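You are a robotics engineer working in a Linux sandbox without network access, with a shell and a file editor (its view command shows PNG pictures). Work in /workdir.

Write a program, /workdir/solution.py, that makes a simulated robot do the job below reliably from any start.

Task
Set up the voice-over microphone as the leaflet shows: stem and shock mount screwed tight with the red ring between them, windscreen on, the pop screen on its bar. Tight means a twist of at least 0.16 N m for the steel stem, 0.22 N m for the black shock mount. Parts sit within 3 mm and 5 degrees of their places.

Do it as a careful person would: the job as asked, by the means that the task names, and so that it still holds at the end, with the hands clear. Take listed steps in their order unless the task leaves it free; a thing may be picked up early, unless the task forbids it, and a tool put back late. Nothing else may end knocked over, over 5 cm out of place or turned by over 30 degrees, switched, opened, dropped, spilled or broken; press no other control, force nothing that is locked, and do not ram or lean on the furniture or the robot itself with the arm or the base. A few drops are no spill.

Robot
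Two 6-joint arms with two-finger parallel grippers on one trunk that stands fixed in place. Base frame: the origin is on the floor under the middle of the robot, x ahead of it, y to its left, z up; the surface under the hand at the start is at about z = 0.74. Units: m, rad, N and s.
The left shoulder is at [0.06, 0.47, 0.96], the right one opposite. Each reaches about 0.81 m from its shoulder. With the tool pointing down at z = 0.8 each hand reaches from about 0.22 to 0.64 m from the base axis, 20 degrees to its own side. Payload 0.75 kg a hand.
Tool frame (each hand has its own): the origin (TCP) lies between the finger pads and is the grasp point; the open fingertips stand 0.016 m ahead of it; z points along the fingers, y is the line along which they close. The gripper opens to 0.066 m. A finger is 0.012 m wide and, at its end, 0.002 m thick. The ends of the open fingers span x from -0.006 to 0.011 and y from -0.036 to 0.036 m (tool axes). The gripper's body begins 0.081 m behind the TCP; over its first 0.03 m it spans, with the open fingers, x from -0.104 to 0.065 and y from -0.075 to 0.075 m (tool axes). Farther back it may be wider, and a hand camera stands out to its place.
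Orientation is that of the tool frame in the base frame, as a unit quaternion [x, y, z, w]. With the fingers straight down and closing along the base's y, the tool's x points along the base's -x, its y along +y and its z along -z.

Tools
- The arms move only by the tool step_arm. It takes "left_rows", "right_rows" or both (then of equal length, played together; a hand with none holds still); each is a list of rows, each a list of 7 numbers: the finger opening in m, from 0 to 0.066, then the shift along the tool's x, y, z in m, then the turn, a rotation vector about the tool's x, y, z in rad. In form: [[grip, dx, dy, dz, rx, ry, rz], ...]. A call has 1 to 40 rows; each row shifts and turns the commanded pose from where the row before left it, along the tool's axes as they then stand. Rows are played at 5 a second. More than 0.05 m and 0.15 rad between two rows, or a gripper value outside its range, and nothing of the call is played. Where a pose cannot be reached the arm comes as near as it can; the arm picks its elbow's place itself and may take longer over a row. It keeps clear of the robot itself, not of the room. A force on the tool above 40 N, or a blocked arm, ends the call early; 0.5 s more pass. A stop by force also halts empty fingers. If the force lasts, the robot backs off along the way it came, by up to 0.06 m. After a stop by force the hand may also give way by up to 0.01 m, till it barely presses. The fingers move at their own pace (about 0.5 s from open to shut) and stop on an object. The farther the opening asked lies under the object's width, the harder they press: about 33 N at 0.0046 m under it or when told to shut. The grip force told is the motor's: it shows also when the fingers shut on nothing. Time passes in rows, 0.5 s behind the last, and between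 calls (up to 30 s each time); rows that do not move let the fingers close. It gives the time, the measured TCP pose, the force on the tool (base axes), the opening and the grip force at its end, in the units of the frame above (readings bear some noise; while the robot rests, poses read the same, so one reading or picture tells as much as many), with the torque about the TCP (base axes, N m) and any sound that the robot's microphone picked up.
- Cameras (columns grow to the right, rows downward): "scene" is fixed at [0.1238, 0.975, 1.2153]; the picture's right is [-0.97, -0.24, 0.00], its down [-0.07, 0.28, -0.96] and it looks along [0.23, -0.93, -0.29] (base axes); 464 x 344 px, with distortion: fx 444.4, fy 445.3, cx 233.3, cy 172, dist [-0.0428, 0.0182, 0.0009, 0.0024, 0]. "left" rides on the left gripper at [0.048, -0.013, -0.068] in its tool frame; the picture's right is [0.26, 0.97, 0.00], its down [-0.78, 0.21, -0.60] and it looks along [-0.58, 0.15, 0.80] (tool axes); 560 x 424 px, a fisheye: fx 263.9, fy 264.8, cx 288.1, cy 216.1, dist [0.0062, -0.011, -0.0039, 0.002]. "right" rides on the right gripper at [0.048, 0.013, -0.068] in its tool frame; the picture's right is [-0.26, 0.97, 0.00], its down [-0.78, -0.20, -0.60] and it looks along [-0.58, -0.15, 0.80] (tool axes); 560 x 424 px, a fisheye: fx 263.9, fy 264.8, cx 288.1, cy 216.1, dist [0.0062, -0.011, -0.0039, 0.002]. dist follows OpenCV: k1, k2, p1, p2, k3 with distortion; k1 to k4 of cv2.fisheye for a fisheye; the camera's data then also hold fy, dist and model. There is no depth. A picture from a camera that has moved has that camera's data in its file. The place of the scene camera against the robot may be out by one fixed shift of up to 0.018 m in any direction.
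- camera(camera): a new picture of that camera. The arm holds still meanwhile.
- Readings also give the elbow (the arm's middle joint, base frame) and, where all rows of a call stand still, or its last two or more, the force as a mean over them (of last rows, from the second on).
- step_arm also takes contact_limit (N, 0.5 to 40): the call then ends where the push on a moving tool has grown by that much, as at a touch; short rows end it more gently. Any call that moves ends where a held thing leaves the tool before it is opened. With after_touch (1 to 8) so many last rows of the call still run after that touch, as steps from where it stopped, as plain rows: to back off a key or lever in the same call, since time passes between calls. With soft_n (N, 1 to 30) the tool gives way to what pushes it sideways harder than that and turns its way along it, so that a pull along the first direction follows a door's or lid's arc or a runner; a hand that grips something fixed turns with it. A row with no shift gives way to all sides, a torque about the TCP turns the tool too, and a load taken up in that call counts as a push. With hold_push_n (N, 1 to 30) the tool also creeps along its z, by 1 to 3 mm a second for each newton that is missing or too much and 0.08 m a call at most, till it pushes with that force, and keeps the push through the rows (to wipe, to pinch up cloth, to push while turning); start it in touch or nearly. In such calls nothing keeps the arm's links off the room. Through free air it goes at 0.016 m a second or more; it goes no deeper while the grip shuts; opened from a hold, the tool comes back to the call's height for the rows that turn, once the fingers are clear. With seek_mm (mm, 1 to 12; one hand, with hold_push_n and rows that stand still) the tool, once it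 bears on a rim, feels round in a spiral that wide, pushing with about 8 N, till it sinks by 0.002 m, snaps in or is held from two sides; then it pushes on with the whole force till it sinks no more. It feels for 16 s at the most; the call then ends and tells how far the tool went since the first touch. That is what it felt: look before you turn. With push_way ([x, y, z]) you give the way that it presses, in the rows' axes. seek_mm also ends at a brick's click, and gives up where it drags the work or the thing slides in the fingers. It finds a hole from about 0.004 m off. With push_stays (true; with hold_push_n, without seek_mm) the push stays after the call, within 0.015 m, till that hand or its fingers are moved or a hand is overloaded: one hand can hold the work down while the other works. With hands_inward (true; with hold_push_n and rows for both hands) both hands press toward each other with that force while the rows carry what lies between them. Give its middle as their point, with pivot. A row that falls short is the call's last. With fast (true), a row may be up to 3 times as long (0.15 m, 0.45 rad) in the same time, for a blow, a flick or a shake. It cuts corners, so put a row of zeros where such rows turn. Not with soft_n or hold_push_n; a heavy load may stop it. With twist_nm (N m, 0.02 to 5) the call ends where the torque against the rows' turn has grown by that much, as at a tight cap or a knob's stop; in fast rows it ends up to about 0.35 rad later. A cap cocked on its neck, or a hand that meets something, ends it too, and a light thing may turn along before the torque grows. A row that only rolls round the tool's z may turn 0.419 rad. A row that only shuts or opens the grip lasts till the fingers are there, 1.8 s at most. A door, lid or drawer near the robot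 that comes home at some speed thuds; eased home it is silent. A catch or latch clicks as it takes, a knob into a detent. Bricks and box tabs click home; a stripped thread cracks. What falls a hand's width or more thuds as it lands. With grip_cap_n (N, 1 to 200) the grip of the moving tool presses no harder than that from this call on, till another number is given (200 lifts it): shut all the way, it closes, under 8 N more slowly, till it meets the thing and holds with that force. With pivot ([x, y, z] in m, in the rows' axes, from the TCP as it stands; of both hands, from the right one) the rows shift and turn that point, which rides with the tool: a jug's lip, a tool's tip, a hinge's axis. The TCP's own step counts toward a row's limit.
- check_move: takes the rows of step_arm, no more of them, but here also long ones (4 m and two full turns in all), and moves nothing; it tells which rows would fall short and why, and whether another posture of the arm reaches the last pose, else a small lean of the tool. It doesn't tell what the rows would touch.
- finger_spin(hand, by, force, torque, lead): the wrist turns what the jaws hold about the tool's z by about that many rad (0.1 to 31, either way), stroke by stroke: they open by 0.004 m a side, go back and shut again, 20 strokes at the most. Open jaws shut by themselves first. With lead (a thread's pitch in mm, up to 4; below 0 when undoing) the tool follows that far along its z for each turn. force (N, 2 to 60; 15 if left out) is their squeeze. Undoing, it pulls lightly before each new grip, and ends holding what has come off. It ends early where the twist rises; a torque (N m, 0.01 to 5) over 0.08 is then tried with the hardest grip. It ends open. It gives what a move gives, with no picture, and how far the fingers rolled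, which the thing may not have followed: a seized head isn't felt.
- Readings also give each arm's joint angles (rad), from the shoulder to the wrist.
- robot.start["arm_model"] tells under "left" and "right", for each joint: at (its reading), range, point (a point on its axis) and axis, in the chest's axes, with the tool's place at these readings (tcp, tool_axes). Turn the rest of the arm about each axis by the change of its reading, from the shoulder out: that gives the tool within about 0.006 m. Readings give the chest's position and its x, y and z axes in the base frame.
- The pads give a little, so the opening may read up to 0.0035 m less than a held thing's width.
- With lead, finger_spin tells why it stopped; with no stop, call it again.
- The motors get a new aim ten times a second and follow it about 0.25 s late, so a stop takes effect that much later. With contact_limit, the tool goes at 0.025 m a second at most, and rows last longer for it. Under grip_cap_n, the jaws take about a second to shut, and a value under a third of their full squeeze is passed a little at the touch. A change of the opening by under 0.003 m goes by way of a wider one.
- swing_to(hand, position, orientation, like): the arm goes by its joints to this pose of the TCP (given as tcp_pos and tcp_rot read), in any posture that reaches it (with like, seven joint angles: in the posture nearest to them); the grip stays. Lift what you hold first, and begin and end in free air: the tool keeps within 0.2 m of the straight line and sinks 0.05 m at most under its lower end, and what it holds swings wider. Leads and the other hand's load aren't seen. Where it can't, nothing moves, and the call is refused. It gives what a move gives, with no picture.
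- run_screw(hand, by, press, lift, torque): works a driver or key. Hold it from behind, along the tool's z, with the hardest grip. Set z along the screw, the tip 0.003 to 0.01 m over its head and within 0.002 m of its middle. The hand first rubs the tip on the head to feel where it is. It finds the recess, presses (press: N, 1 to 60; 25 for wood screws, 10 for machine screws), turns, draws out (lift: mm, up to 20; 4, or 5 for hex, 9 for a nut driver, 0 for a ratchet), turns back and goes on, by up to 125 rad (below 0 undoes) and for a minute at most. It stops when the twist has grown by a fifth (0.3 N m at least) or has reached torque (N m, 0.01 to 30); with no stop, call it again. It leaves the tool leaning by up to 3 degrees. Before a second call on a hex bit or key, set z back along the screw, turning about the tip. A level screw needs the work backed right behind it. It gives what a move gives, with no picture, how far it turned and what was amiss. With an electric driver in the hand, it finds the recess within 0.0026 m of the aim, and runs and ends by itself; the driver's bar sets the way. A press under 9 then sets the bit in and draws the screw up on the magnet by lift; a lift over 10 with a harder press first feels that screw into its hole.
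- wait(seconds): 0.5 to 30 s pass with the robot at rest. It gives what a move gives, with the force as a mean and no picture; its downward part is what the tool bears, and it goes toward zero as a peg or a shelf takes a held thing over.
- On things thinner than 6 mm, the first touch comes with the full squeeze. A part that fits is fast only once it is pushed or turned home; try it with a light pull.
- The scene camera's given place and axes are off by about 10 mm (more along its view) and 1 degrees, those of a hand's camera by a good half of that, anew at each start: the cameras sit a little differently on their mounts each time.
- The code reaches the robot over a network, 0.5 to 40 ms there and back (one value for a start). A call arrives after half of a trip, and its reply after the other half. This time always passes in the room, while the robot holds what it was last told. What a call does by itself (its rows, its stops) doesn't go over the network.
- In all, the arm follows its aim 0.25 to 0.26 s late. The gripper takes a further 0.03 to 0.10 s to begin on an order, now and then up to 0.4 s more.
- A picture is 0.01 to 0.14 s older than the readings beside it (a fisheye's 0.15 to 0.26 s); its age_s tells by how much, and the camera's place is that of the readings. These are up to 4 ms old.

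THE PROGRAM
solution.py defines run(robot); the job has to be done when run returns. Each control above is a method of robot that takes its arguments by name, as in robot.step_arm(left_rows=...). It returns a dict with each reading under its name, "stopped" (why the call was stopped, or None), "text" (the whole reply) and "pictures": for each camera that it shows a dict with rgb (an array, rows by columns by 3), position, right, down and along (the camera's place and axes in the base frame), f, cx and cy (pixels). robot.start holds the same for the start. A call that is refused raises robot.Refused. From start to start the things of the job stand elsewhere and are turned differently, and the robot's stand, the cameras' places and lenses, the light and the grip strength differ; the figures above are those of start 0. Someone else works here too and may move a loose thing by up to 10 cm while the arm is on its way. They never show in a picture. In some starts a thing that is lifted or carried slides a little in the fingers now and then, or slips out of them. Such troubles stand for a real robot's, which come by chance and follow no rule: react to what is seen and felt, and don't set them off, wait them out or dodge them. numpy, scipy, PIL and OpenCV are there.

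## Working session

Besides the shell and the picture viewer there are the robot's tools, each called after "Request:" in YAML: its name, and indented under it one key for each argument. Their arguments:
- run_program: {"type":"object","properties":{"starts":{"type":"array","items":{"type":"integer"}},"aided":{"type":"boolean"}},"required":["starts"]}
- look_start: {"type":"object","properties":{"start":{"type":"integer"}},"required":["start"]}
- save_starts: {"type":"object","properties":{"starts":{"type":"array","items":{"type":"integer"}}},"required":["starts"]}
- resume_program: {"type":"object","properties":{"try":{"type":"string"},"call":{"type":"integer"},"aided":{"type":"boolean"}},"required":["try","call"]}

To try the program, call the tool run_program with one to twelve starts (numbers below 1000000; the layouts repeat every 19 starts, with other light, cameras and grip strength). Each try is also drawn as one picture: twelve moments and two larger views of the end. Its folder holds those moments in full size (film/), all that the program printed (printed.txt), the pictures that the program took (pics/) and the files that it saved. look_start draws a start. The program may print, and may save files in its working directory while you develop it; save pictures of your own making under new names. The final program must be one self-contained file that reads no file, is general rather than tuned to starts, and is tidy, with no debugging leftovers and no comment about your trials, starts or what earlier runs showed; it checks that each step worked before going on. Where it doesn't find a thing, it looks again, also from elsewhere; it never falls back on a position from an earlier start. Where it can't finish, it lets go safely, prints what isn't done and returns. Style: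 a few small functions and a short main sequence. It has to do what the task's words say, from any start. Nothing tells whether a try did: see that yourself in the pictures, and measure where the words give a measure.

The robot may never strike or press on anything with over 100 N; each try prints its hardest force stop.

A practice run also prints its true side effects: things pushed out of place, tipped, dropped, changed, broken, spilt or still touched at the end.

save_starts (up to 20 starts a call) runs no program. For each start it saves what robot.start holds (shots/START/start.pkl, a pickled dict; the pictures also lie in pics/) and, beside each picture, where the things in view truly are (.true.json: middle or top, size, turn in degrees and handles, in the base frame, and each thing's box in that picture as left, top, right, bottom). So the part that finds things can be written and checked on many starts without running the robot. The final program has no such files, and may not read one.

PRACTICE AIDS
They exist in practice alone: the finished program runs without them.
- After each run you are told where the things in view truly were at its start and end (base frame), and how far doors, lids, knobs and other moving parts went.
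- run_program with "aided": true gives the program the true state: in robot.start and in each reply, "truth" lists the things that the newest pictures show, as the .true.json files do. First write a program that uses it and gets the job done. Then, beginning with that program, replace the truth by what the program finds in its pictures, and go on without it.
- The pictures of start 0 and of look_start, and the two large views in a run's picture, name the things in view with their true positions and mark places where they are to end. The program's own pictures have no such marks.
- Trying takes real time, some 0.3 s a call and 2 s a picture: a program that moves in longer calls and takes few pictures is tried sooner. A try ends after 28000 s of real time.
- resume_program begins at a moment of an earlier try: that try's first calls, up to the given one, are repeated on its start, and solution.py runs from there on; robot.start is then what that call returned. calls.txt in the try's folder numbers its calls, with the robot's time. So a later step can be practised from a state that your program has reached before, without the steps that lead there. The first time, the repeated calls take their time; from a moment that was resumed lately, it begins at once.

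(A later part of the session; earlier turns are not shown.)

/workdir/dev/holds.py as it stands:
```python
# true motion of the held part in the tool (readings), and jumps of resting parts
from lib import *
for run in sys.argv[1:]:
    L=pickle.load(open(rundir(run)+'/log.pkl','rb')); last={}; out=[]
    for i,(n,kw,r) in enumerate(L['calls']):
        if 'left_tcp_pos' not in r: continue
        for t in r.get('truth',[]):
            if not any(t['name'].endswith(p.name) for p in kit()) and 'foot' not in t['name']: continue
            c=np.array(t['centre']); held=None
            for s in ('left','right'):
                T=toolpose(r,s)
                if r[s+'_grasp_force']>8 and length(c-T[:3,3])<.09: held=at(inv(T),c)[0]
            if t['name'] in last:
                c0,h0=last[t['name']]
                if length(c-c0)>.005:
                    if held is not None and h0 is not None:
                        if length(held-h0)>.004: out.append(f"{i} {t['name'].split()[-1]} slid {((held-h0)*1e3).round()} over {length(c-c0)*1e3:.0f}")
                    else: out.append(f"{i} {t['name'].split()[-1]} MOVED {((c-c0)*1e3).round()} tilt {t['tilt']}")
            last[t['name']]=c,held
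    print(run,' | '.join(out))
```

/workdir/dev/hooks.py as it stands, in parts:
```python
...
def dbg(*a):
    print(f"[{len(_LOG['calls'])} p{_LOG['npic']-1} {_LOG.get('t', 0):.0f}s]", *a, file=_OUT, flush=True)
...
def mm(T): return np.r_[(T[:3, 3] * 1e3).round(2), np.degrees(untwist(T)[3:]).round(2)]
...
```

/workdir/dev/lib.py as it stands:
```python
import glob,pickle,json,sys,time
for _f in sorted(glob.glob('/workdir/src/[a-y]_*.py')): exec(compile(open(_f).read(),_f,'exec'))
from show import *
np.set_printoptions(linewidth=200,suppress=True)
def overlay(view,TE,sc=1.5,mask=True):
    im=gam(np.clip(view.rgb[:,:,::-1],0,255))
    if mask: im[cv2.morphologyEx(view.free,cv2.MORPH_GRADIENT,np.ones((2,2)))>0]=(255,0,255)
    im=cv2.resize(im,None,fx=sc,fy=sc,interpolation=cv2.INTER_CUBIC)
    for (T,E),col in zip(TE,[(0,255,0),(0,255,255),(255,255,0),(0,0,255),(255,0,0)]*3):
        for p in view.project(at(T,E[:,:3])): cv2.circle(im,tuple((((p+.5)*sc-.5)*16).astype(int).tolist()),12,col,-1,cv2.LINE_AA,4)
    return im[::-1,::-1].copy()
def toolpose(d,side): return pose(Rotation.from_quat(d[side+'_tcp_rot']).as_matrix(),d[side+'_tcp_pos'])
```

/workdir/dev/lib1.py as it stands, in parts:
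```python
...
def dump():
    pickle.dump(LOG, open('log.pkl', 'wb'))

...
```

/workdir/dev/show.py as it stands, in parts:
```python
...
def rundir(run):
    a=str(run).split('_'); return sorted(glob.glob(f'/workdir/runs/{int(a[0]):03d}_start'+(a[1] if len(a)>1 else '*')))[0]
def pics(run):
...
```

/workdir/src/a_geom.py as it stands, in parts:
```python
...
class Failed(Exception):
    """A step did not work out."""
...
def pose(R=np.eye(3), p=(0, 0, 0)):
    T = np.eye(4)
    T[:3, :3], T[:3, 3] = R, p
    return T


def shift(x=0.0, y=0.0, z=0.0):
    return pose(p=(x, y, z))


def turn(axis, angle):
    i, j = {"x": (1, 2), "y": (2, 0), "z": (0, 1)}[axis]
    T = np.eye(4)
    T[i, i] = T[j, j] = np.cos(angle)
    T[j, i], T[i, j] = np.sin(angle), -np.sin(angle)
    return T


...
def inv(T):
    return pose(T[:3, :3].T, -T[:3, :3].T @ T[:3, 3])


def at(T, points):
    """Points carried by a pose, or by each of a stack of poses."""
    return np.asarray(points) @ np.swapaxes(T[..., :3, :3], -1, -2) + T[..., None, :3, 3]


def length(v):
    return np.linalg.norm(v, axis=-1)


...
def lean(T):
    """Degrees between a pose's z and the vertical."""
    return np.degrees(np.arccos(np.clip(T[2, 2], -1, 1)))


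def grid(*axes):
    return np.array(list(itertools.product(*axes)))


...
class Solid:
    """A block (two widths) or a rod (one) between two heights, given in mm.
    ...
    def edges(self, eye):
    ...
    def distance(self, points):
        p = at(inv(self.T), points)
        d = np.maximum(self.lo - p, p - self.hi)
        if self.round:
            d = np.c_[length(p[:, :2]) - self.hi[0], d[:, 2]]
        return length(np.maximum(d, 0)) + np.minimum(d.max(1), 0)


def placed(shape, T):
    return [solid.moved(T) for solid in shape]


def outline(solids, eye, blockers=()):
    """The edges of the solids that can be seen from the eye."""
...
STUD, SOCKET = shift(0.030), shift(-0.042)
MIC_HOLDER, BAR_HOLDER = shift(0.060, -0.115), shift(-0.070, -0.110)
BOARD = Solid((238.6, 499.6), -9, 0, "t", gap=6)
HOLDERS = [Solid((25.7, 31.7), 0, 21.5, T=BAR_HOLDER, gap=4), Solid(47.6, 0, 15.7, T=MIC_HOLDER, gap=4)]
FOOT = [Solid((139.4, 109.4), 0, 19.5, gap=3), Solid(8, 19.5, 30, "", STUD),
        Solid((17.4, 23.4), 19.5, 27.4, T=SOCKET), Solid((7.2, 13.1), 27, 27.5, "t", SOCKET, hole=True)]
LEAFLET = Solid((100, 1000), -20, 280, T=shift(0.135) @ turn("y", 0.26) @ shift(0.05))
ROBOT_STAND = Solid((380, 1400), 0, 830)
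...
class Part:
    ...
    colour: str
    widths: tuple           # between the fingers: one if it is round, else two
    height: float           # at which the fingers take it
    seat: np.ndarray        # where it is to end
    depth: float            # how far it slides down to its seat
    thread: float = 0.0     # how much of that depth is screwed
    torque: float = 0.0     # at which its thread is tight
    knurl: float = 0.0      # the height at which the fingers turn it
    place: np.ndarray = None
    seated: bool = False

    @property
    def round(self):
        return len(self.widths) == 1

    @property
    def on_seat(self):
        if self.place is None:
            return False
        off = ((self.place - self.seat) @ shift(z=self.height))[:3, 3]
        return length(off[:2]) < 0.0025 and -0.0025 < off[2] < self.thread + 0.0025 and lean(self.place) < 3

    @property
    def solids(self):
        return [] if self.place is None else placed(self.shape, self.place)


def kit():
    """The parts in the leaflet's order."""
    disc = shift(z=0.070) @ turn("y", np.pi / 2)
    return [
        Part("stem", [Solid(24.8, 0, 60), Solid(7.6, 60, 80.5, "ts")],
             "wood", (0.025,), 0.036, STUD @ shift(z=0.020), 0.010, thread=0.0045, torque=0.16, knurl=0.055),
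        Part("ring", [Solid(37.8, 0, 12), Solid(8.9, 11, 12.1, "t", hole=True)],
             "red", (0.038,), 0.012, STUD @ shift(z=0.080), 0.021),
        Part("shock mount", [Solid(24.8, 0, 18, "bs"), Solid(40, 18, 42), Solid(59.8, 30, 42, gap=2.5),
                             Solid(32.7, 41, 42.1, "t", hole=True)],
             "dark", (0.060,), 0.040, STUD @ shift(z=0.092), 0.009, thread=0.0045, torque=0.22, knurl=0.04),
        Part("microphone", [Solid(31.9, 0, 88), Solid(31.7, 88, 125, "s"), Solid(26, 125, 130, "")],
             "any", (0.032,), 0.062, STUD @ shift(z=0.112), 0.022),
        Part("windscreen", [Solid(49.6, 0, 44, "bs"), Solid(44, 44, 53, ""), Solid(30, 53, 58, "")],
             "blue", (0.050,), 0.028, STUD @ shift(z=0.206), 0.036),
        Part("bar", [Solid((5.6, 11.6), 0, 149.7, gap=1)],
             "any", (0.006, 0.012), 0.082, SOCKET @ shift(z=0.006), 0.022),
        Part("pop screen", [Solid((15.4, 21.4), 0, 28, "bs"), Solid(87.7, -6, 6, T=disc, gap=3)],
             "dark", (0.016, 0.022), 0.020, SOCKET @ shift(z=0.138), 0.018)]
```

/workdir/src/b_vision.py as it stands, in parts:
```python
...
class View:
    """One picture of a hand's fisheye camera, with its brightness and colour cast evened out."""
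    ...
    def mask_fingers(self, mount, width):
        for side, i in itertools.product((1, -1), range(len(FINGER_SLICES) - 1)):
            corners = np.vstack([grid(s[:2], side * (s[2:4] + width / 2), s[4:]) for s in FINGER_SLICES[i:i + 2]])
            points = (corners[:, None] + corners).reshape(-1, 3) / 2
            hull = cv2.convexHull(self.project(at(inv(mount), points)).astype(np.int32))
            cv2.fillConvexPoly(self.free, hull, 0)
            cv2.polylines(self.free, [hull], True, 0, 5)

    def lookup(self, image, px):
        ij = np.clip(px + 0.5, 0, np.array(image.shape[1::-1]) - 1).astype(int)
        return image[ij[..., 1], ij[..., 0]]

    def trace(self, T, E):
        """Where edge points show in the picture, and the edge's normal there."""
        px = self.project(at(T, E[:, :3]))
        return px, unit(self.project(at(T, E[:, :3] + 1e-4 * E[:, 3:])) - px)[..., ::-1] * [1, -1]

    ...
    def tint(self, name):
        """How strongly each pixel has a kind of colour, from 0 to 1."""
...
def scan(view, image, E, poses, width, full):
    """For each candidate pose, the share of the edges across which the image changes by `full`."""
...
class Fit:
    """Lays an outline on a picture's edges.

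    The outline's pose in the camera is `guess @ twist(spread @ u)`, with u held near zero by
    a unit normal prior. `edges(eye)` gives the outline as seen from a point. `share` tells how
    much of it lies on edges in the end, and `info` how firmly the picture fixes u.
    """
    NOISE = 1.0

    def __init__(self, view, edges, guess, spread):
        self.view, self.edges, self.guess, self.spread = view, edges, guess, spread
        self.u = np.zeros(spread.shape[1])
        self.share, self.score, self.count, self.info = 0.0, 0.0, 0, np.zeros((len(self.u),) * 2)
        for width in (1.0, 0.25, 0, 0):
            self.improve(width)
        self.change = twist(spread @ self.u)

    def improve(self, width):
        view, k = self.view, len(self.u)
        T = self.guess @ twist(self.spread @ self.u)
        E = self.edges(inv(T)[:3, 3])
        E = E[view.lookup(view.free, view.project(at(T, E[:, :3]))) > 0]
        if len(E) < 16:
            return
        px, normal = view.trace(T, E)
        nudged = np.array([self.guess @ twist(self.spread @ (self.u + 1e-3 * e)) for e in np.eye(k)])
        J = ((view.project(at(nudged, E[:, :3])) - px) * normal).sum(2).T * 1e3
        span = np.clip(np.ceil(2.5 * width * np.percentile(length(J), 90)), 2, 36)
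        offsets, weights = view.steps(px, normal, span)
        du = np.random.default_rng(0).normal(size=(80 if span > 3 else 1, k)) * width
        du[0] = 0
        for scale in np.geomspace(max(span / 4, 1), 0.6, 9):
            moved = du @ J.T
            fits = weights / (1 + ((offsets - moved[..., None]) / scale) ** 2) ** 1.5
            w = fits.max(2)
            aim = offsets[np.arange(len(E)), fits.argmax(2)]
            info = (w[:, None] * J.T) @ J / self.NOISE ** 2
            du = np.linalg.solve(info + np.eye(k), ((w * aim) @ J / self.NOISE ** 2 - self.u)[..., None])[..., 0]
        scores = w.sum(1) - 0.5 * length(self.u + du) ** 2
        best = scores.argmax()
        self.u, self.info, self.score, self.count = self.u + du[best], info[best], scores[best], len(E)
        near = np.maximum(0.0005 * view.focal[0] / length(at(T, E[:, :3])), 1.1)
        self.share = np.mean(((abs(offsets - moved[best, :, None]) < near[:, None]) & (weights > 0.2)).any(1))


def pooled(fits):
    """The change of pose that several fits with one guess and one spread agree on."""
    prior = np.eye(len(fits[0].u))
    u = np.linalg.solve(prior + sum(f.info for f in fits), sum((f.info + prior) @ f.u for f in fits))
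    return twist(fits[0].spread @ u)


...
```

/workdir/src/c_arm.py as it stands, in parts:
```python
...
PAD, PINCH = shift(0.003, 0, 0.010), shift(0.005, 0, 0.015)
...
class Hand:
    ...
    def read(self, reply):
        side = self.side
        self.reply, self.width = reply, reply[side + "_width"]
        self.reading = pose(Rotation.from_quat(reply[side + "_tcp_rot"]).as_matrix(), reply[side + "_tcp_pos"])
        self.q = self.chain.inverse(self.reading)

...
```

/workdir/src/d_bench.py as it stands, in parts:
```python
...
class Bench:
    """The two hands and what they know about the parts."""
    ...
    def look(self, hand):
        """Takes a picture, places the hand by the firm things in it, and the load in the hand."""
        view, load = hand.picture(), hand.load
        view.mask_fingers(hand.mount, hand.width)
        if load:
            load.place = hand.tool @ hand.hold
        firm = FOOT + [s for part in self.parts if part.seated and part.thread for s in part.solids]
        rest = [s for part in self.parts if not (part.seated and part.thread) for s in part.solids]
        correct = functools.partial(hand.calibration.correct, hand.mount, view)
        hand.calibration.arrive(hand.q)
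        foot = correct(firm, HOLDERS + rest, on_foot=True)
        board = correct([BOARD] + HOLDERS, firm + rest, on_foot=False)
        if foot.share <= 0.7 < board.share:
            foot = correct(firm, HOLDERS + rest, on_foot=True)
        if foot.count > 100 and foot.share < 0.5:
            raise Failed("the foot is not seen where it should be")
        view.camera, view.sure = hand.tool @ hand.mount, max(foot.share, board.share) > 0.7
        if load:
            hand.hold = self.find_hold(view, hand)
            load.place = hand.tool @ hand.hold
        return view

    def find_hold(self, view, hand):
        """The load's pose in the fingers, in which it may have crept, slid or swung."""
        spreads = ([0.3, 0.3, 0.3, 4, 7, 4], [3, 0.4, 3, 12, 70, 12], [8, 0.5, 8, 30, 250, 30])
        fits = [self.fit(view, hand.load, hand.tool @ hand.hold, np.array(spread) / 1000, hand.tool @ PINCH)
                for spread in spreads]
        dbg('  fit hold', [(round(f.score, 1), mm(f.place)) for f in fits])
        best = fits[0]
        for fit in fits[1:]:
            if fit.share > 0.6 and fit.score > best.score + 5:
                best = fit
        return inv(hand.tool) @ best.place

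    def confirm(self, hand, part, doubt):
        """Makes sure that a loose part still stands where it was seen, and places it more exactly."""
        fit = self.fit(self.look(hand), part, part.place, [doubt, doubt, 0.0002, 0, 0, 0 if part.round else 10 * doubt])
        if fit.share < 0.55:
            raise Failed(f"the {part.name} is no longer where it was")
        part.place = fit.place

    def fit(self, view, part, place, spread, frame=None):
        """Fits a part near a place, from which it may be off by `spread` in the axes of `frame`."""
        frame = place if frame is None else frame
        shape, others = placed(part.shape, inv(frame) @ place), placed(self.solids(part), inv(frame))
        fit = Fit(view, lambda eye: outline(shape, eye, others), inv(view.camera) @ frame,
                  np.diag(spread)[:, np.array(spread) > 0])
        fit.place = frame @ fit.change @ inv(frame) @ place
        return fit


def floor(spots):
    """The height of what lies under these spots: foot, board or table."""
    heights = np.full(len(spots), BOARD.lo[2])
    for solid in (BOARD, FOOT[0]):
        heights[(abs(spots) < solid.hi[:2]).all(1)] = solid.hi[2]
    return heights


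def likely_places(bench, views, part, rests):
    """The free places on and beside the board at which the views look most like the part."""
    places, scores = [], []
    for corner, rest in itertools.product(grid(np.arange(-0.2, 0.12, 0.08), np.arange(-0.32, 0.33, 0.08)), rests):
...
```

```bash
cd /workdir && python3 - <<'EOF'
p='src/a_geom.py'; s=open(p).read()
s=s.replace('''[Solid(31.9, 0, 88), Solid(31.7, 88, 125, "s"), Solid(26, 125, 130, "")]''','''[Solid(31.9, 0, 88.5), Solid(31.7, 88.5, 124, "s", dome=6), Solid(22, 124, 129, "")]''')
s=s.replace('''[Solid(49.6, 0, 44, "bs"), Solid(44, 44, 53, ""), Solid(30, 53, 58, "")]''','''[Solid(49.6, 0, 40.5, "bs", dome=17.5), Solid(37, 40, 53, "")]''')
s=s.replace('''BOARD = Solid(''','''TABLE = Solid((2000, 2000), -50, -9)
BOARD = Solid(''')
s=s.replace('''LEAFLET = Solid(''','''FLOORS = [TABLE, BOARD, FOOT[0]]
LEAFLET = Solid(''')
s=s.replace('''    place: np.ndarray = None
''','''    lying: tuple = ((0, 90),)   # the turns about x and y, in degrees, in which it lies when it has fallen over
    reversible: bool = False
    place: np.ndarray = None
''')
s=s.replace('''    @property
    def on_seat(self):
        if self.place is None:
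            return False
        off = ((self.place - self.seat) @ shift(z=self.height))[:3, 3]
        return length(off[:2]) < 0.0025 and''','''    @functools.cached_property
    def points(self):
        return np.vstack([solid.edges(np.array([1, 0, 0]))[:, :3] for solid in self.shape])

    @property
    def middle(self):
        return shift(z=self.points[:, 2].max() / 2)

    @property
    def on_seat(self):
        if self.place is None:
            return False
        off = ((self.place - self.seat) @ self.middle)[:3, 3]
        return length(off[:2]) < 0.0022 and''')
s=s.replace('''"red", (0.038,), 0.012, STUD @ shift(z=0.080), 0.021),''','''"red", (0.038,), 0.012, STUD @ shift(z=0.080), 0.021, reversible=True),''')
s=s.replace('''thread=0.0045, torque=0.22, knurl=0.04),''','''thread=0.0045, torque=0.22, knurl=0.04,
             lying=((0, 60), (0, 180))),''')
s=s.replace('''SOCKET @ shift(z=0.006), 0.022),''','''SOCKET @ shift(z=0.006), 0.022, lying=((0, 90), (90, 0)), reversible=True),''')
open(p,'w').write(s)
EOF
cd dev && cat > hold2.py <<'EOF'
from lib import *
import lib
lib.dbg=lambda *a: None; lib.mm=lambda T:T
r=type('R',(),{})(); r.start=pickle.load(open('../shots/1/start.pkl','rb'))
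def job(run):
    P=pics(run); out=[]
    for c in pickle.load(open(f'cases_{run}.pkl','rb')):
        B=Bench(r); v=View(P[c['pic']][2]); v.mask_fingers(c['mount'],c['width']); v.camera=c['tool']@c['mount']
        for p,pl in zip(B.parts,c['places']): p.place=pl
        part=[p for p in B.parts if p.name==c['name']][0]
        tz=np.mean(c['truth'][0][3])/1e3; now=c['tool']@c['new']; err=(now@part.middle)[2,3]-tz
        base=c['tool']@c['hold']
        if abs(err)>.005: base=shift(z=-err)@now
        for fake in (0,0.011,0.02):
            g=shift(z=fake)@base
            trials=[(0,s) for s in ([0.3, 0.3, 0.3, 4, 7, 4], [3, 0.4, 3, 12, 70, 12], [8, 0.5, 8, 30, 250, 30])]+[(z,[3,.5,3,15,70,15]) for z in (-7,-14,-21,-28,7)]
            F=[B.fit(v,part,shift(z=z/1e3)@g,np.array(s)/1e3,c['tool']@PINCH) for z,s in trials]
            out.append((run,c['pic'],c['name'],fake,[(f.share,f.score,f.count,((f.place@part.middle)[2,3]-tz)*1e3,length((f.place-(base if abs(err)>.005 else now))[:3,3])*1e3) for f in F]))
    return out
from multiprocessing import Pool
with Pool(2) as p: R=sum(p.map(job,'22_214 22_233 22_208 22_224 22_236 22_206'.split(),1),[])
pickle.dump(R,open('hold2.pkl','wb'))
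EOF
cat > hold3.py <<'EOF'
import pickle,numpy as np
R=pickle.load(open('hold2.pkl','rb'))
def pick(F,better,stop):
    b=F[0]
    for i,f in enumerate(F[1:]):
        if i>=2 and b[0]>stop: break
        if f[0]>.6 and better(f,b): b=f
    return b
for tag,better in (('score+5',lambda f,b:f[1]>b[1]+5),('m.3',lambda f,b:f[1]-.3*f[2]>b[1]-.3*b[2]+4),('m.4',lambda f,b:f[1]-.4*f[2]>b[1]-.4*b[2]+4),('mean',lambda f,b:f[1]/(f[2]+10)>b[1]/(b[2]+10)+.04),('share',lambda f,b:f[0]>b[0]+.06),('both',lambda f,b:f[0]+f[1]/(f[2]+10)>b[0]+b[1]/(b[2]+10)+.07)):
  for stop in (.9,2):
    print(tag,stop,end=' ')
    for fake in (0,.011,.02):
        E=[(r[0][3:],r[1],r[2][:3],pick(r[4],better,stop)) for r in R if r[3]==fake]
        bad=[f"{a}p{b}{c}{d[3]:.0f}/{d[4]:.0f}" for a,b,c,d in E if abs(d[3])>3 or d[4]>4]
        print('|',len(bad),' '.join(bad[:4]),end=' ')
    print()
EOF
time python3 hold2.py; python3 hold3.py
```

```text
score+5 0.9 | 1 214p118bar3/0 | 24 214p80mic9/9 214p82mic21/21 214p86mic13/13 214p89mic13/13 | 28 214p77mic17/16 214p80mic21/21 214p82mic20/20 214p84mic22/22 
score+5 2 | 3 214p118bar3/0 224p65mic-16/17 206p76mic9/9 | 23 214p80mic9/9 214p82mic21/21 214p86mic13/13 214p89mic13/13 | 25 214p77mic17/16 214p80mic21/21 214p82mic20/20 214p84mic22/22 
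m.3 0.9 | 2 214p118bar3/0 208p103bar-0/6 | 21 214p80mic9/9 214p82mic21/21 214p116bar4/5 214p118bar4/1 | 18 214p118bar7/6 214p119bar22/20 214p127pop7/6 233p15ste20/20 
m.3 2 | 2 214p118bar3/0 208p103bar-0/6 | 20 214p80mic9/9 214p82mic21/21 214p116bar4/5 214p118bar4/1 | 16 214p118bar5/2 214p119bar22/20 233p15ste20/20 208p44rin20/20 
m.4 0.9 | 2 214p118bar3/0 208p103bar-0/6 | 23 214p77mic9/9 214p80mic9/9 214p82mic21/21 214p99mic13/13 | 24 214p118bar7/6 214p119bar22/20 214p127pop7/6 214p128pop6/5 
m.4 2 | 2 214p118bar3/0 208p103bar-0/6 | 22 214p77mic9/9 214p80mic9/9 214p82mic21/21 214p99mic13/13 | 19 214p118bar5/2 214p119bar22/20 233p15ste20/20 208p44rin20/20 
mean 0.9 | 2 214p116bar4/5 206p93bar-21/21 | 20 214p77mic9/9 214p80mic9/9 214p99mic13/13 214p116bar4/5 | 21 214p116bar23/22 214p118bar7/6 214p119bar22/20 214p127pop7/6 
mean 2 | 2 214p116bar4/5 206p93bar-21/21 | 19 214p77mic9/9 214p80mic9/9 214p99mic13/13 214p116bar4/5 | 11 214p116bar23/22 214p118bar5/2 214p119bar22/20 208p44rin20/20 
share 0.9 | 0  | 16 214p116bar4/4 214p118bar6/4 208p103bar2/9 224p64mic12/11 | 21 214p118bar7/6 214p127pop7/6 214p128pop6/5 214p129pop6/6 
share 2 | 0  | 16 214p116bar4/4 214p118bar6/4 208p103bar2/9 224p64mic12/11 | 20 214p118bar7/6 214p127pop7/6 214p128pop6/5 214p129pop6/6 
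both 0.9 | 0  | 13 214p116bar4/5 214p118bar6/4 208p103bar2/9 224p64mic8/7 | 17 214p118bar7/6 214p127pop7/6 214p128pop6/5 214p129pop6/6 
both 2 | 1 206p96bar-7/7 | 12 214p116bar4/5 214p118bar6/4 208p103bar2/9 224p64mic8/7 | 10 214p118bar5/2 208p103bar0/6 208p109pop6/7 224p67mic17/16 
real	0m54.189s
user	1m33.820s
sys	0m0.590s
```

```bash
cd /workdir/dev && cat >> hold3.py <<'EOF'
print('#')
for fake in (.011,.02):
    print(' '.join(f"{r[0][3:]}p{r[1]}{r[2][:3]}{d[3]:.0f}/{d[4]:.0f}({d[0]:.2f}|{max([f[0] for f in r[4] if abs(f[3])<3],default=0):.2f})" for r in R if r[3]==fake for d in [pick(r[4],better,.93)] if abs(d[3])>3 or d[4]>4))
EOF
python3 hold3.py | sed -n '/#/,$p'
```

```text
#
214p116bar4/5(0.87|0.91) 214p118bar6/4(0.93|0.92) 208p103bar2/9(0.89|0.95) 224p64mic8/7(0.92|0.94) 224p67mic14/12(0.91|0.96) 224p82bar7/9(0.85|0.90) 224p85bar4/1(0.87|0.83) 236p83bar5/9(0.80|0.80) 206p42rin20/20(0.73|0.63) 206p76mic13/13(1.00|1.00) 206p79mic12/11(0.98|1.00) 206p93bar11/11(0.86|0.00) 206p96bar11/11(0.95|0.00)
214p118bar5/2(0.94|0.93) 208p103bar0/6(0.97|0.97) 208p109pop6/7(0.84|0.82) 224p67mic17/16(0.90|0.94) 224p83bar3/4(0.96|0.96) 236p81bar3/3(0.93|0.96) 236p83bar7/9(0.80|0.80) 206p76mic13/13(1.00|1.00) 206p79mic21/20(0.98|1.00) 206p93bar20/20(0.90|0.90) 206p96bar20/20(0.95|0.95)
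```

```bash
cd /workdir && python3 - <<'EOF'
p='src/a_geom.py'; s=open(p).read()
s=s.replace('"any", (0.032,), 0.062,','"any", (0.032,), 0.072,')
open(p,'w').write(s)

p='src/b_vision.py'; s=open(p).read()
s=s.replace('''    much of it lies on edges in the end, and `info` how firmly the picture fixes u.''','''    much of it lies on edges in the end, `merit` also how well, and `info` how firmly the picture
    fixes u.''')
s=s.replace("self.share, self.score, self.count, self.info =","self.share, self.merit, self.count, self.info =")
s=s.replace('''        scores = w.sum(1) - 0.5 * length(self.u + du) ** 2
        best = scores.argmax()
        self.u, self.info, self.score, self.count = self.u + du[best], info[best], scores[best], len(E)
''','''        best = np.argmax(w.sum(1) - 0.5 * length(self.u + du) ** 2)
        self.u, self.info, self.count = self.u + du[best], info[best], len(E)
''')
s=s.replace('''& (weights > 0.2)).any(1))
''','''& (weights > 0.2)).any(1))
        self.merit = self.share + (w[best].sum() - 0.5 * self.u @ self.u) / (len(E) + 10)
''')
open(p,'w').write(s)

p='src/d_bench.py'; s=open(p).read()
s=s.replace("foot.share < 0.5:","foot.share < 0.35:")
s=s[:s.index("    def find_hold(")]+'''    def find_hold(self, view, hand):
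        """The load's pose in the fingers, in which it may have crept, swung or slid down."""
        place, slid = hand.tool @ hand.hold, [3, 0.4, 3, 12, 70, 12]
        trials = [(place, spread) for spread in ([0.3, 0.3, 0.3, 4, 7, 4], slid, [8, 1, 8, 30, 250, 30])]
        trials += [(shift(z=z) @ place, slid) for z in (-0.007, -0.014, -0.021, -0.028, 0.007)]
        return inv(hand.tool) @ self.best_fit(view, hand.load, trials, hand.tool @ PINCH).place

    def confirm(self, hand, part, doubt):
        """Makes sure that a loose part is still within some mm of where it was seen, and places it more exactly."""
        trials = [(part.place, spread) for spread in ([doubt, doubt, 0.2, 0, 0, 10 * doubt], [4, 4, 1, 40, 40, 60])]
        fit = self.best_fit(self.look(hand), part, trials)
        if fit.share < 0.55:
            raise Failed(f"the {part.name} is no longer where it was")
        part.place = fit.place

    def fit(self, view, part, place, spread, frame=None):
        """Fits a part near a place, from which it may be off by `spread` (mm, mrad) about its middle or a frame."""
        frame = pose(p=(place @ part.middle)[:3, 3]) if frame is None else frame
        shape, others = placed(part.shape, inv(frame) @ place), placed(self.solids(part), inv(frame))
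        fit = Fit(view, lambda eye: outline(shape, eye, others), inv(view.camera) @ frame,
                  np.diag(spread)[:, np.array(spread) > 0] / 1000)
        fit.frame, fit.place = frame, frame @ fit.change @ inv(frame) @ place
        return fit

    def best_fit(self, view, part, trials, frame=None):
        """Tries places and spreads in turn; a later one has to fit clearly better."""
        best = None
        for count, (place, spread) in enumerate(trials):
            fit = self.fit(view, part, place, spread, frame)
            if not best or (fit.share > 0.6 and fit.merit > best.merit + 0.07):
                best = fit
            if count >= 2 and best.share > 0.93:
                break
        return best


def floor(spots):
    """The height of what lies under these spots."""
    return np.max([np.where((abs(spots) < solid.hi[:2]).all(1), solid.hi[2], -1) for solid in FLOORS], axis=0)


def rests(part, leans):
    """The poses in which a part rests on level ground with its middle over the origin."""
    for about_x, about_y in leans:
        tipped = turn("x", np.radians(about_x)) @ turn("y", np.radians(about_y))
        yaws = range(0, 360, 15) if abs(tipped[2, 2]) < 0.9 else [0] if part.round else range(-75, 91, 15)
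        for yaw in yaws:
            T = turn("z", np.radians(yaw)) @ tipped @ inv(part.middle)
            yield shift(z=-at(T, part.points)[:, 2].min()) @ T


def likely_places(bench, views, part, leans):
    """The free places on and beside the board at which the views look most like the part."""
    places, scores = [], []
    for corner, rest in itertools.product(grid(np.arange(-0.2, 0.2, 0.08), np.arange(-0.32, 0.33, 0.08)), rests(part, leans)):
        spots = corner + grid(*[np.arange(20) * 0.004] * 2)
        spots = np.c_[spots, floor(spots)]
        poses = np.tile(rest, (len(spots), 1, 1))
        poses[:, :3, 3] += spots
        score = 0
        for view in views:
            E = outline(part.shape, at(inv(poses[210]), view.camera[:3, 3])[0])
            score += scan(view, view.tint(part.colour), E[::1 + len(E) // 40], inv(view.camera) @ poses, 3, 0.5)
        room = np.min([solid.distance(spots + [0, 0, 0.012]) for solid in bench.solids(part)], axis=0)
        places.append(poses)
        scores.append(score * (room > 0.005))
    places, scores = np.concatenate(places), np.concatenate(scores)
    for _ in range(16):
        best = places[scores.argmax()]
        scores[length(places[:, :3, 3] - best[:3, 3]) < 0.018] = 0
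        yield best


def match(bench, views, part, place, spread):
    """Fits a part to all views near a place; gives the share of its outline that they bear out, and its place."""
    for scale in (1, 0.4, 0.15):
        fits = [bench.fit(view, part, place, scale * np.array(spread)) for view in views]
        share = sum(fit.share * fit.count for fit in fits) / (sum(fit.count for fit in fits) + 15)
        if share < 0.45:
            break
        place = fits[0].frame @ pooled([fit for fit in fits if fit.share > share - 0.15]) @ inv(fits[0].frame) @ place
    dbg('match', part.name, round(share, 2), mm(place), [f'{fit.share:.2f}/{fit.count}' for fit in fits])
    return share, place


def locate(bench, views, part):
    """A part's place in the views: where it last was, in its holder, standing elsewhere, or lying. Else None."""
    holder = {"microphone": MIC_HOLDER, "bar": BAR_HOLDER}.get(part.name)
    best, found = 0.6, None
    for places in ([T for T in (part.place, holder) if T is not None],
                   likely_places(bench, views, part, [(0, 0)]), likely_places(bench, views, part, part.lying)):
        for guess, propped in itertools.product(places, (0, 1)):
            share, place = match(bench, views, part, guess, [5, 5, 8 * propped, 100 * propped, 100 * propped, 100])
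            if share - 0.06 * propped > best:
                best, found = share - 0.06 * propped, place
        if best > 0.78:
            break
    return found


'''
open(p,'w').write(s)
EOF
cd dev; cat srch.py | head -30
```

```text
from lib import *
import lib
lib.dbg=lambda *a:None
def views_of(run,idx):
    P=pics(run); L=pickle.load(open(rundir(run)+'/log.pkl','rb')); out=[]
    for i in idx:
        v=View(P[i][2]); F=[f for f in L['fits'] if f['pic']==i and f['tag'].startswith('correct') and f['share']>.55]
        v.free=np.unpackbits(F[-1]['free']).reshape(v.free.shape); v.camera=inv(F[-1]['T']); out.append(v)
    tr={}
    for n,kw,r in L['calls'][:45]:
        for t in r.get('truth',[]): tr.setdefault(t['name'],np.array(t['centre']))
    return out,{k:v-tr['microphone foot'] for k,v in tr.items()}
if __name__=='__main__':
  for run in sys.argv[1:]:
    views,tr=views_of(run,[2,3,7,8]); ims=[]
    for part in kit():
        t0=time.time()
        xs,ys=np.arange(-0.18,0.14,0.004),np.arange(-0.32,0.36,0.004); spots=grid(xs,ys); score=0
        for v in views:
            d=v.camera[:2,3]-spots; a=np.arctan2(d[:,1],d[:,0])*part.round
            poses=np.tile(np.eye(4),(len(spots),1,1)); poses[:,:2,3]=spots; poses[:,:3,:3]=Rotation.from_euler('z',a[:,None]).as_matrix()
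            E=outline(part.shape,np.array([0.15,0,0.3])); E=E[::1+len(E)//40]
            score=score+scan(v,v.tint(part.colour),E,inv(v.camera)@poses,3,0.5)
        S=score.reshape(len(xs),len(ys)).astype(np.float32); pk=(S==cv2.dilate(S,np.ones((7,7)))).ravel(); o=[i for i in np.argsort(-score) if pk[i]][:8]
        t=[v for k,v in tr.items() if k.endswith(part.name)][0][:2]
        print(run,part.name,[(round(score[i],2).item(),round(length(spots[i]-t)*1e3)) for i in o],round(time.time()-t0,1))
        ims.append(cv2.resize((S/S.max()*255).astype(np.uint8)[::-1,::-1,None].repeat(3,2),None,fx=2,fy=2))
    cv2.imwrite('/workdir/pics/v.png',mosaic(ims,4))
```

```bash
cd /workdir/dev && cat > srch3.py <<'EOF'
from lib import *
import lib,re
log=[]; lib.dbg=lambda *a: log.append(a); lib.mm=lambda T: T
r=type('R',(),{})(); r.start=pickle.load(open('../shots/1/start.pkl','rb'))
def job(a):
    run,which=a.split(':'); P=pics(run); L=pickle.load(open(rundir(run)+'/log.pkl','rb'))
    found=[re.match(r"\[\d+ p(\d+) .*found ([a-z ]+) .*(\[\(.*)",l) for l in open(rundir(run)+'/dbg.txt') if '] found' in l]
    k=sorted({int(m[1]) for m in found})[int(which)]; tr={m[2]:eval(m[3])[0] for m in found if int(m[1])==k}; views=[]
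    for i in range(k-5,k+1):
        v=View(P[i][2]); F=[f for f in L['fits'] if f['pic']==i and f['tag'].startswith('correct') and f['share']>.55]
        v.free=np.unpackbits(F[-1]['free']).reshape(v.free.shape); v.camera=inv(F[-1]['T']); views.append(v)
    B=Bench(r); out=[]
    for part in B.parts:
        if part.name not in tr: part.place=part.seat
    for part in B.parts[::-1]:
        if part.name not in tr: continue
        log.clear(); t0=time.time(); part.place=T=locate(B,views,part); t=tr[part.name]; c=np.r_[t[0],np.mean(t[3])]
        err=lambda T:length((T@part.middle)[:3,3]*1e3-c)
        good=[(i,l[2]) for i,l in enumerate(log) if err(l[3])<6 and abs(lean(l[3])-t[2])<8]
        res='NONE' if T is None else f"e{err(T):.0f} t{lean(T):.0f}/{t[2]}"+(f" yaw{np.degrees(np.arctan2(T[1,2],T[0,2])):.0f}" if t[2]>20 else '')
        if T is None or err(T)>3 or t[2]>1 or len(log)>36: out.append(f"{part.name[:4]} {res} good{max([g[1] for g in good],default=0)}#{good[0][0] if good else '-'} top{sorted([float(l[2]) for l in log])[::-1][:5]} {time.time()-t0:.0f}s")
    return a+' '+'\n      '.join(out)
from multiprocessing import Pool
with Pool(2) as p:
    for o in p.imap(job,sys.argv[1:]): print(o)
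EOF
time python3 srch3.py 23_20{1,2,3,4,5,7}:-1 22_233:1 22_200:1
```

```text
23_201:-1 bar NONE good0#- top[0.63, 0.6, 0.57, 0.56, 0.55] 47s
23_202:-1 shoc e0 t60/59 yaw-103 good0.81#32 top[0.81, 0.8, 0.53, 0.52, 0.51] 36s
23_203:-1 bar e256 t13/90 yaw14 good0#- top[0.68, 0.6, 0.57, 0.57, 0.55] 43s
      stem NONE good0#- top[0.57, 0.52, 0.52, 0.52, 0.51] 26s
23_204:-1 wind e2 t90/90 yaw58 good0.93#32 top[0.93, 0.93, 0.75, 0.68, 0.66] 24s
      micr NONE good0#- top[0.58, 0.52, 0.5, 0.49, 0.48] 31s
23_205:-1 bar e1 t2/2 good0.88#0 top[0.88, 0.43] 0s
      wind e1 t90/90 yaw84 good0.95#32 top[0.95, 0.95, 0.95, 0.95, 0.78] 26s
      micr NONE good0#- top[0.58, 0.55, 0.54, 0.54, 0.53] 32s
23_207:-1 bar e39 t90/90 yaw91 good0#- top[0.84, 0.83, 0.83, 0.81, 0.65] 47s
      micr NONE good0#- top[0.56, 0.53, 0.53, 0.51, 0.51] 32s
22_233:1 shoc e1 t60/61 yaw-111 good0.7#34 top[0.7, 0.68, 0.65, 0.65, 0.6] 38s
22_200:1 shoc e1 t60/59 yaw-92 good0.89#32 top[0.89, 0.89, 0.59, 0.58, 0.57] 39s
real	5m45.049s
user	10m47.953s
sys	0m1.133s
```

```bash
cd /workdir/dev && for r in $(ls ../runs | grep -E "^0(09|1[0-7]|2[1-3])" | sed -E 's/^0*//; s/_start/_/'); do python3 holds.py $r 2>/dev/null | tr '|' '\n' | grep slid | awk -v r=$r '{printf "%s %s;", (NR==1?r:""), $0} END{if(NR)print ""}'; done | sed -E 's/ +/ /g; s/\.//g' | cut -c1-330
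```

```text
11_3 11_3 520 windscreen slid [-6 -3 -3] over 297 ; 574 bar slid [-3 1 -4] over 6 ; 601 screen slid [ 1 -7 4] over 251 ;
12_4 12_4 107 bar slid [-3 -1 3] over 11;
13_3 13_3 139 screen slid [ 1 -6 3] over 237 ; 142 screen slid [ 1 5 -2] over 27;
14_3 14_3 118 screen slid [ 1 -7 2] over 235 ; 121 screen slid [-0 5 -1] over 27 ;
14_4 14_4 128 screen slid [ 8 -1 3] over 230 ;
15_28 15_28 192 ring slid [-2 6 -0] over 238 ; 233 mount slid [-3 6 -1] over 174 ; 408 microphone slid [ 2 -4 -1] over 175 ; 522 windscreen slid [ 7 -3 0] over 306 ; 598 screen slid [4 0 1] over 239;
16_29 16_29 356 mount slid [-13 -1 3] over 177;
16_30 16_30 257 ring slid [-1 -4 -2] over 220 ; 493 windscreen slid [0 4 1] over 297 ; 573 screen slid [-5 -6 2] over 238 ; 576 screen slid [ 2 3 -2] over 26 ;
16_31 16_31 305 ring slid [-0 -6 1] over 253;
16_37 16_37 358 ring slid [-6 -2 -3] over 202 ; 395 mount slid [-5 -1 -2] over 180;
17_20 17_20 631 windscreen slid [ 1 -3 -3] over 301;
17_33 17_33 636 microphone slid [ 3 3 -1] over 174 ; 675 windscreen slid [6 5 2] over 304 ; 767 screen slid [4 8 1] over 233 ; 833 screen slid [-0 -5 0] over 21;
17_35 17_35 65 stem slid [ 1 -4 3] over 153 ; 384 ring slid [-6 -2 -0] over 234 ; 421 mount slid [-3 -3 3] over 172 ; 710 windscreen slid [ -9 -0 -11] over 287 ; 803 screen slid [-0 -6 3] over 232;
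17_40 17_40 299 ring slid [-1 -6 -2] over 227 ; 633 screen slid [-1 4 -2] over 237;
17_43 17_43 608 microphone slid [ 4 -6 1] over 174 ; 651 windscreen slid [ 7 0 -1] over 300 ; 742 screen slid [4 3 0] over 238 ;
17_45 17_45 349 ring slid [ 3 -3 0] over 226 ; 384 mount slid [ 2 -5 1] over 169 ; 628 microphone slid [-1 5 2] over 168 ; 669 windscreen slid [-3 8 3] over 295 ; 758 screen slid [-5 -0 1] over 238;
21_101 21_101 56 stem slid [ 1 -1 4] over 151 ; 426 mount slid [ 0 -4 2] over 174;
22_14 672 microphone slid [ 4 2 -1] over 171 ; 716 windscreen slid [9 2 5] over 304 ; 808 screen slid [-1 6 -2] over 237 ; 811 screen slid [-1 -5 2] over 26 ; 822 bar slid [-7 -7 9] over 6;
22_17 22_17 691 windscreen slid [ 3 -2 3] over 306 ; 776 screen slid [4 1 1] over 236;
22_206 22_206 56 stem slid [ 0 -4 3] over 150 ; 335 ring slid [-6 -2 0] over 230 ; 370 mount slid [-4 -4 1] over 176 ; 657 windscreen slid [ -8 -0 -11] over 285 ; 740 screen slid [-4 -7 0] over 238 ; 743 screen slid [ 1 4 -1] over 26;
22_208 22_208 360 ring slid [-6 -3 -2] over 204 ; 395 mount slid [-5 -1 -2] over 180 ; 776 screen slid [ 4 -1 3] over 230 ;
22_213 22_213 649 windscreen slid [ 1 -3 -4] over 299;
22_214 22_214 622 microphone slid [13 1 11] over 18 ; 625 microphone slid [ 5 -5 1] over 175 ; 781 microphone slid [ 3 -5 1] over 183 ; 820 windscreen slid [ 8 -1 0] over 304 ; 907 screen slid [7 2 1] over 237 ;
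22_224 22_224 627 windscreen slid [ 3 -7 -2] over 295 ; 706 screen slid [10 1 3] over 232 ;
22_233 22_233 323 ring slid [ 1 -4 -1] over 227 ;
22_236 22_236 579 screen slid [ 4 -2 2] over 237;
23_202 137 microphone slid [ 9 -1 23] over 12 ;
23_204 23_204 53 screen slid [6 1 4] over 30 ; 96 microphone slid [ 88 -13 21] over 8 ;
23_205 23_205 62 screen slid [6 1 4] over 52 ; 108 microphone slid [70 -4 40] over 9 ;
23_207 23_207 56 screen slid [6 0 4] over 32 ;
```

```bash
cd /workdir/dev && cat > srch4.py <<'EOF'
from lib import *
import lib,re
lib.dbg=lambda *a: None; lib.mm=lambda T: T
r=type('R',(),{})(); r.start=pickle.load(open('../shots/1/start.pkl','rb'))
def feats(v):
    rgb=cv2.GaussianBlur(v.rgb,(0,0),0.8); r,g,b=np.moveaxis(rgb,2,0); t=r+g+b+30
    return np.log(t/40)/3, np.clip(((r-b)/t-0.04)*12,0,1), (r-b)/t
def job(a):
    run,name=a; P=pics(run); L=pickle.load(open(rundir(run)+'/log.pkl','rb'))
    found=[re.match(r"\[\d+ p(\d+) .*found ([a-z ]+) .*(\[\(.*)",l) for l in open(rundir(run)+'/dbg.txt') if '] found' in l]
    k=sorted({int(m[1]) for m in found})[-1]; tr={m[2]:eval(m[3])[0] for m in found if int(m[1])==k}; views=[]
    for i in range(k-5,k+1):
        v=View(P[i][2]); F=[f for f in L['fits'] if f['pic']==i and f['tag'].startswith('correct') and f['share']>.55]
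        v.free=np.unpackbits(F[-1]['free']).reshape(v.free.shape); v.camera=inv(F[-1]['T']); views.append(v); v.f=np.dstack(feats(v))
    part=[p for p in kit() if p.name==name][0]; t=tr[name]; c=np.array(t[0])/1e3; PL=[];SC=[]
    for yaw in range(0,360 if name!='bar' else 180,6):
      T=turn('z',np.radians(yaw))@turn('y',np.pi/2)@inv(part.middle); rest=shift(z=-at(T,part.points)[:,2].min())@T
      for corner in c+grid([-.121,-.041,.039],[-.121,-.041,.039]):
        spots=corner+grid(*[np.arange(20)*.004]*2); spots=np.c_[spots,floor(spots)]; poses=np.tile(rest,(400,1,1)); poses[:,:3,3]+=spots; S=[]
        for v in views:
            E=outline(part.shape,at(inv(poses[210]),v.camera[:3,3])[0]); E=E[::1+len(E)//40]; px,n=v.trace(inv(v.camera)@poses,E)
            ch=abs(v.lookup(v.f,px+2.5*n)-v.lookup(v.f,px-2.5*n)); tn=n[...,::-1]*[1,-1]; al=abs(v.lookup(v.f,px+2.5*tn)-v.lookup(v.f,px-2.5*tn)); seen=v.lookup(v.free,px)
            m=lambda c:np.hypot(c[...,0]/.15,c[...,2]/.06)
            M=[ch[...,0]/.5,ch[...,1]/.5,m(ch),2*m(ch),np.maximum(m(ch)-2*m(al),0),np.maximum(2*m(ch)-4*m(al),0)]
            S.append([(np.minimum(x,1)*seen).sum(1)/(seen.sum(1)+.25*len(E)+1) for x in M])
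        PL.append(poses); SC.append(np.sum(S,0))
    PL=np.concatenate(PL); SC=np.concatenate(SC,1); out=[]
    for s in SC:
        e=[]
        for _ in range(30):
            b=PL[s.argmax()]; s[length(PL[:,:3,3]-b[:3,3])<.018]=0; e.append(length((b@part.middle)[:2,3]-c)*1e3)
        out.append(next((f'{i}({x:.0f})' for i,x in enumerate(e) if x<12),'-'))
    return a,out
from multiprocessing import Pool
with Pool(2) as p:
    for o in p.imap(job,[('23_201','bar'),('23_203','bar'),('23_207','bar'),('23_203','stem'),('23_204','microphone'),('23_205','microphone'),('23_207','microphone'),('22_233','shock mount'),('23_204','windscreen')]): print(o)
EOF
time python3 srch4.py
```

```text
(('23_201', 'bar'), ['6(11)', '-', '-', '-', '14(4)', '13(4)'])
(('23_203', 'bar'), ['-', '0(1)', '0(1)', '0(1)', '0(1)', '0(1)'])
(('23_207', 'bar'), ['5(1)', '8(6)', '10(5)', '-', '10(1)', '11(3)'])
(('23_203', 'stem'), ['-', '-', '-', '-', '-', '9(3)'])
(('23_204', 'microphone'), ['2(1)', '-', '0(1)', '0(1)', '1(1)', '0(1)'])
(('23_205', 'microphone'), ['18(6)', '-', '0(1)', '0(3)', '13(1)', '0(1)'])
(('23_207', 'microphone'), ['0(9)', '22(6)', '0(3)', '0(4)', '4(3)', '2(3)'])
(('22_233', 'shock mount'), ['0(9)', '1(5)', '0(9)', '0(9)', '1(10)', '1(10)'])
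(('23_204', 'windscreen'), ['3(1)', '5(11)', '0(1)', '0(3)', '0(1)', '0(1)'])
real	1m24.135s
user	2m13.484s
sys	0m0.845s
```

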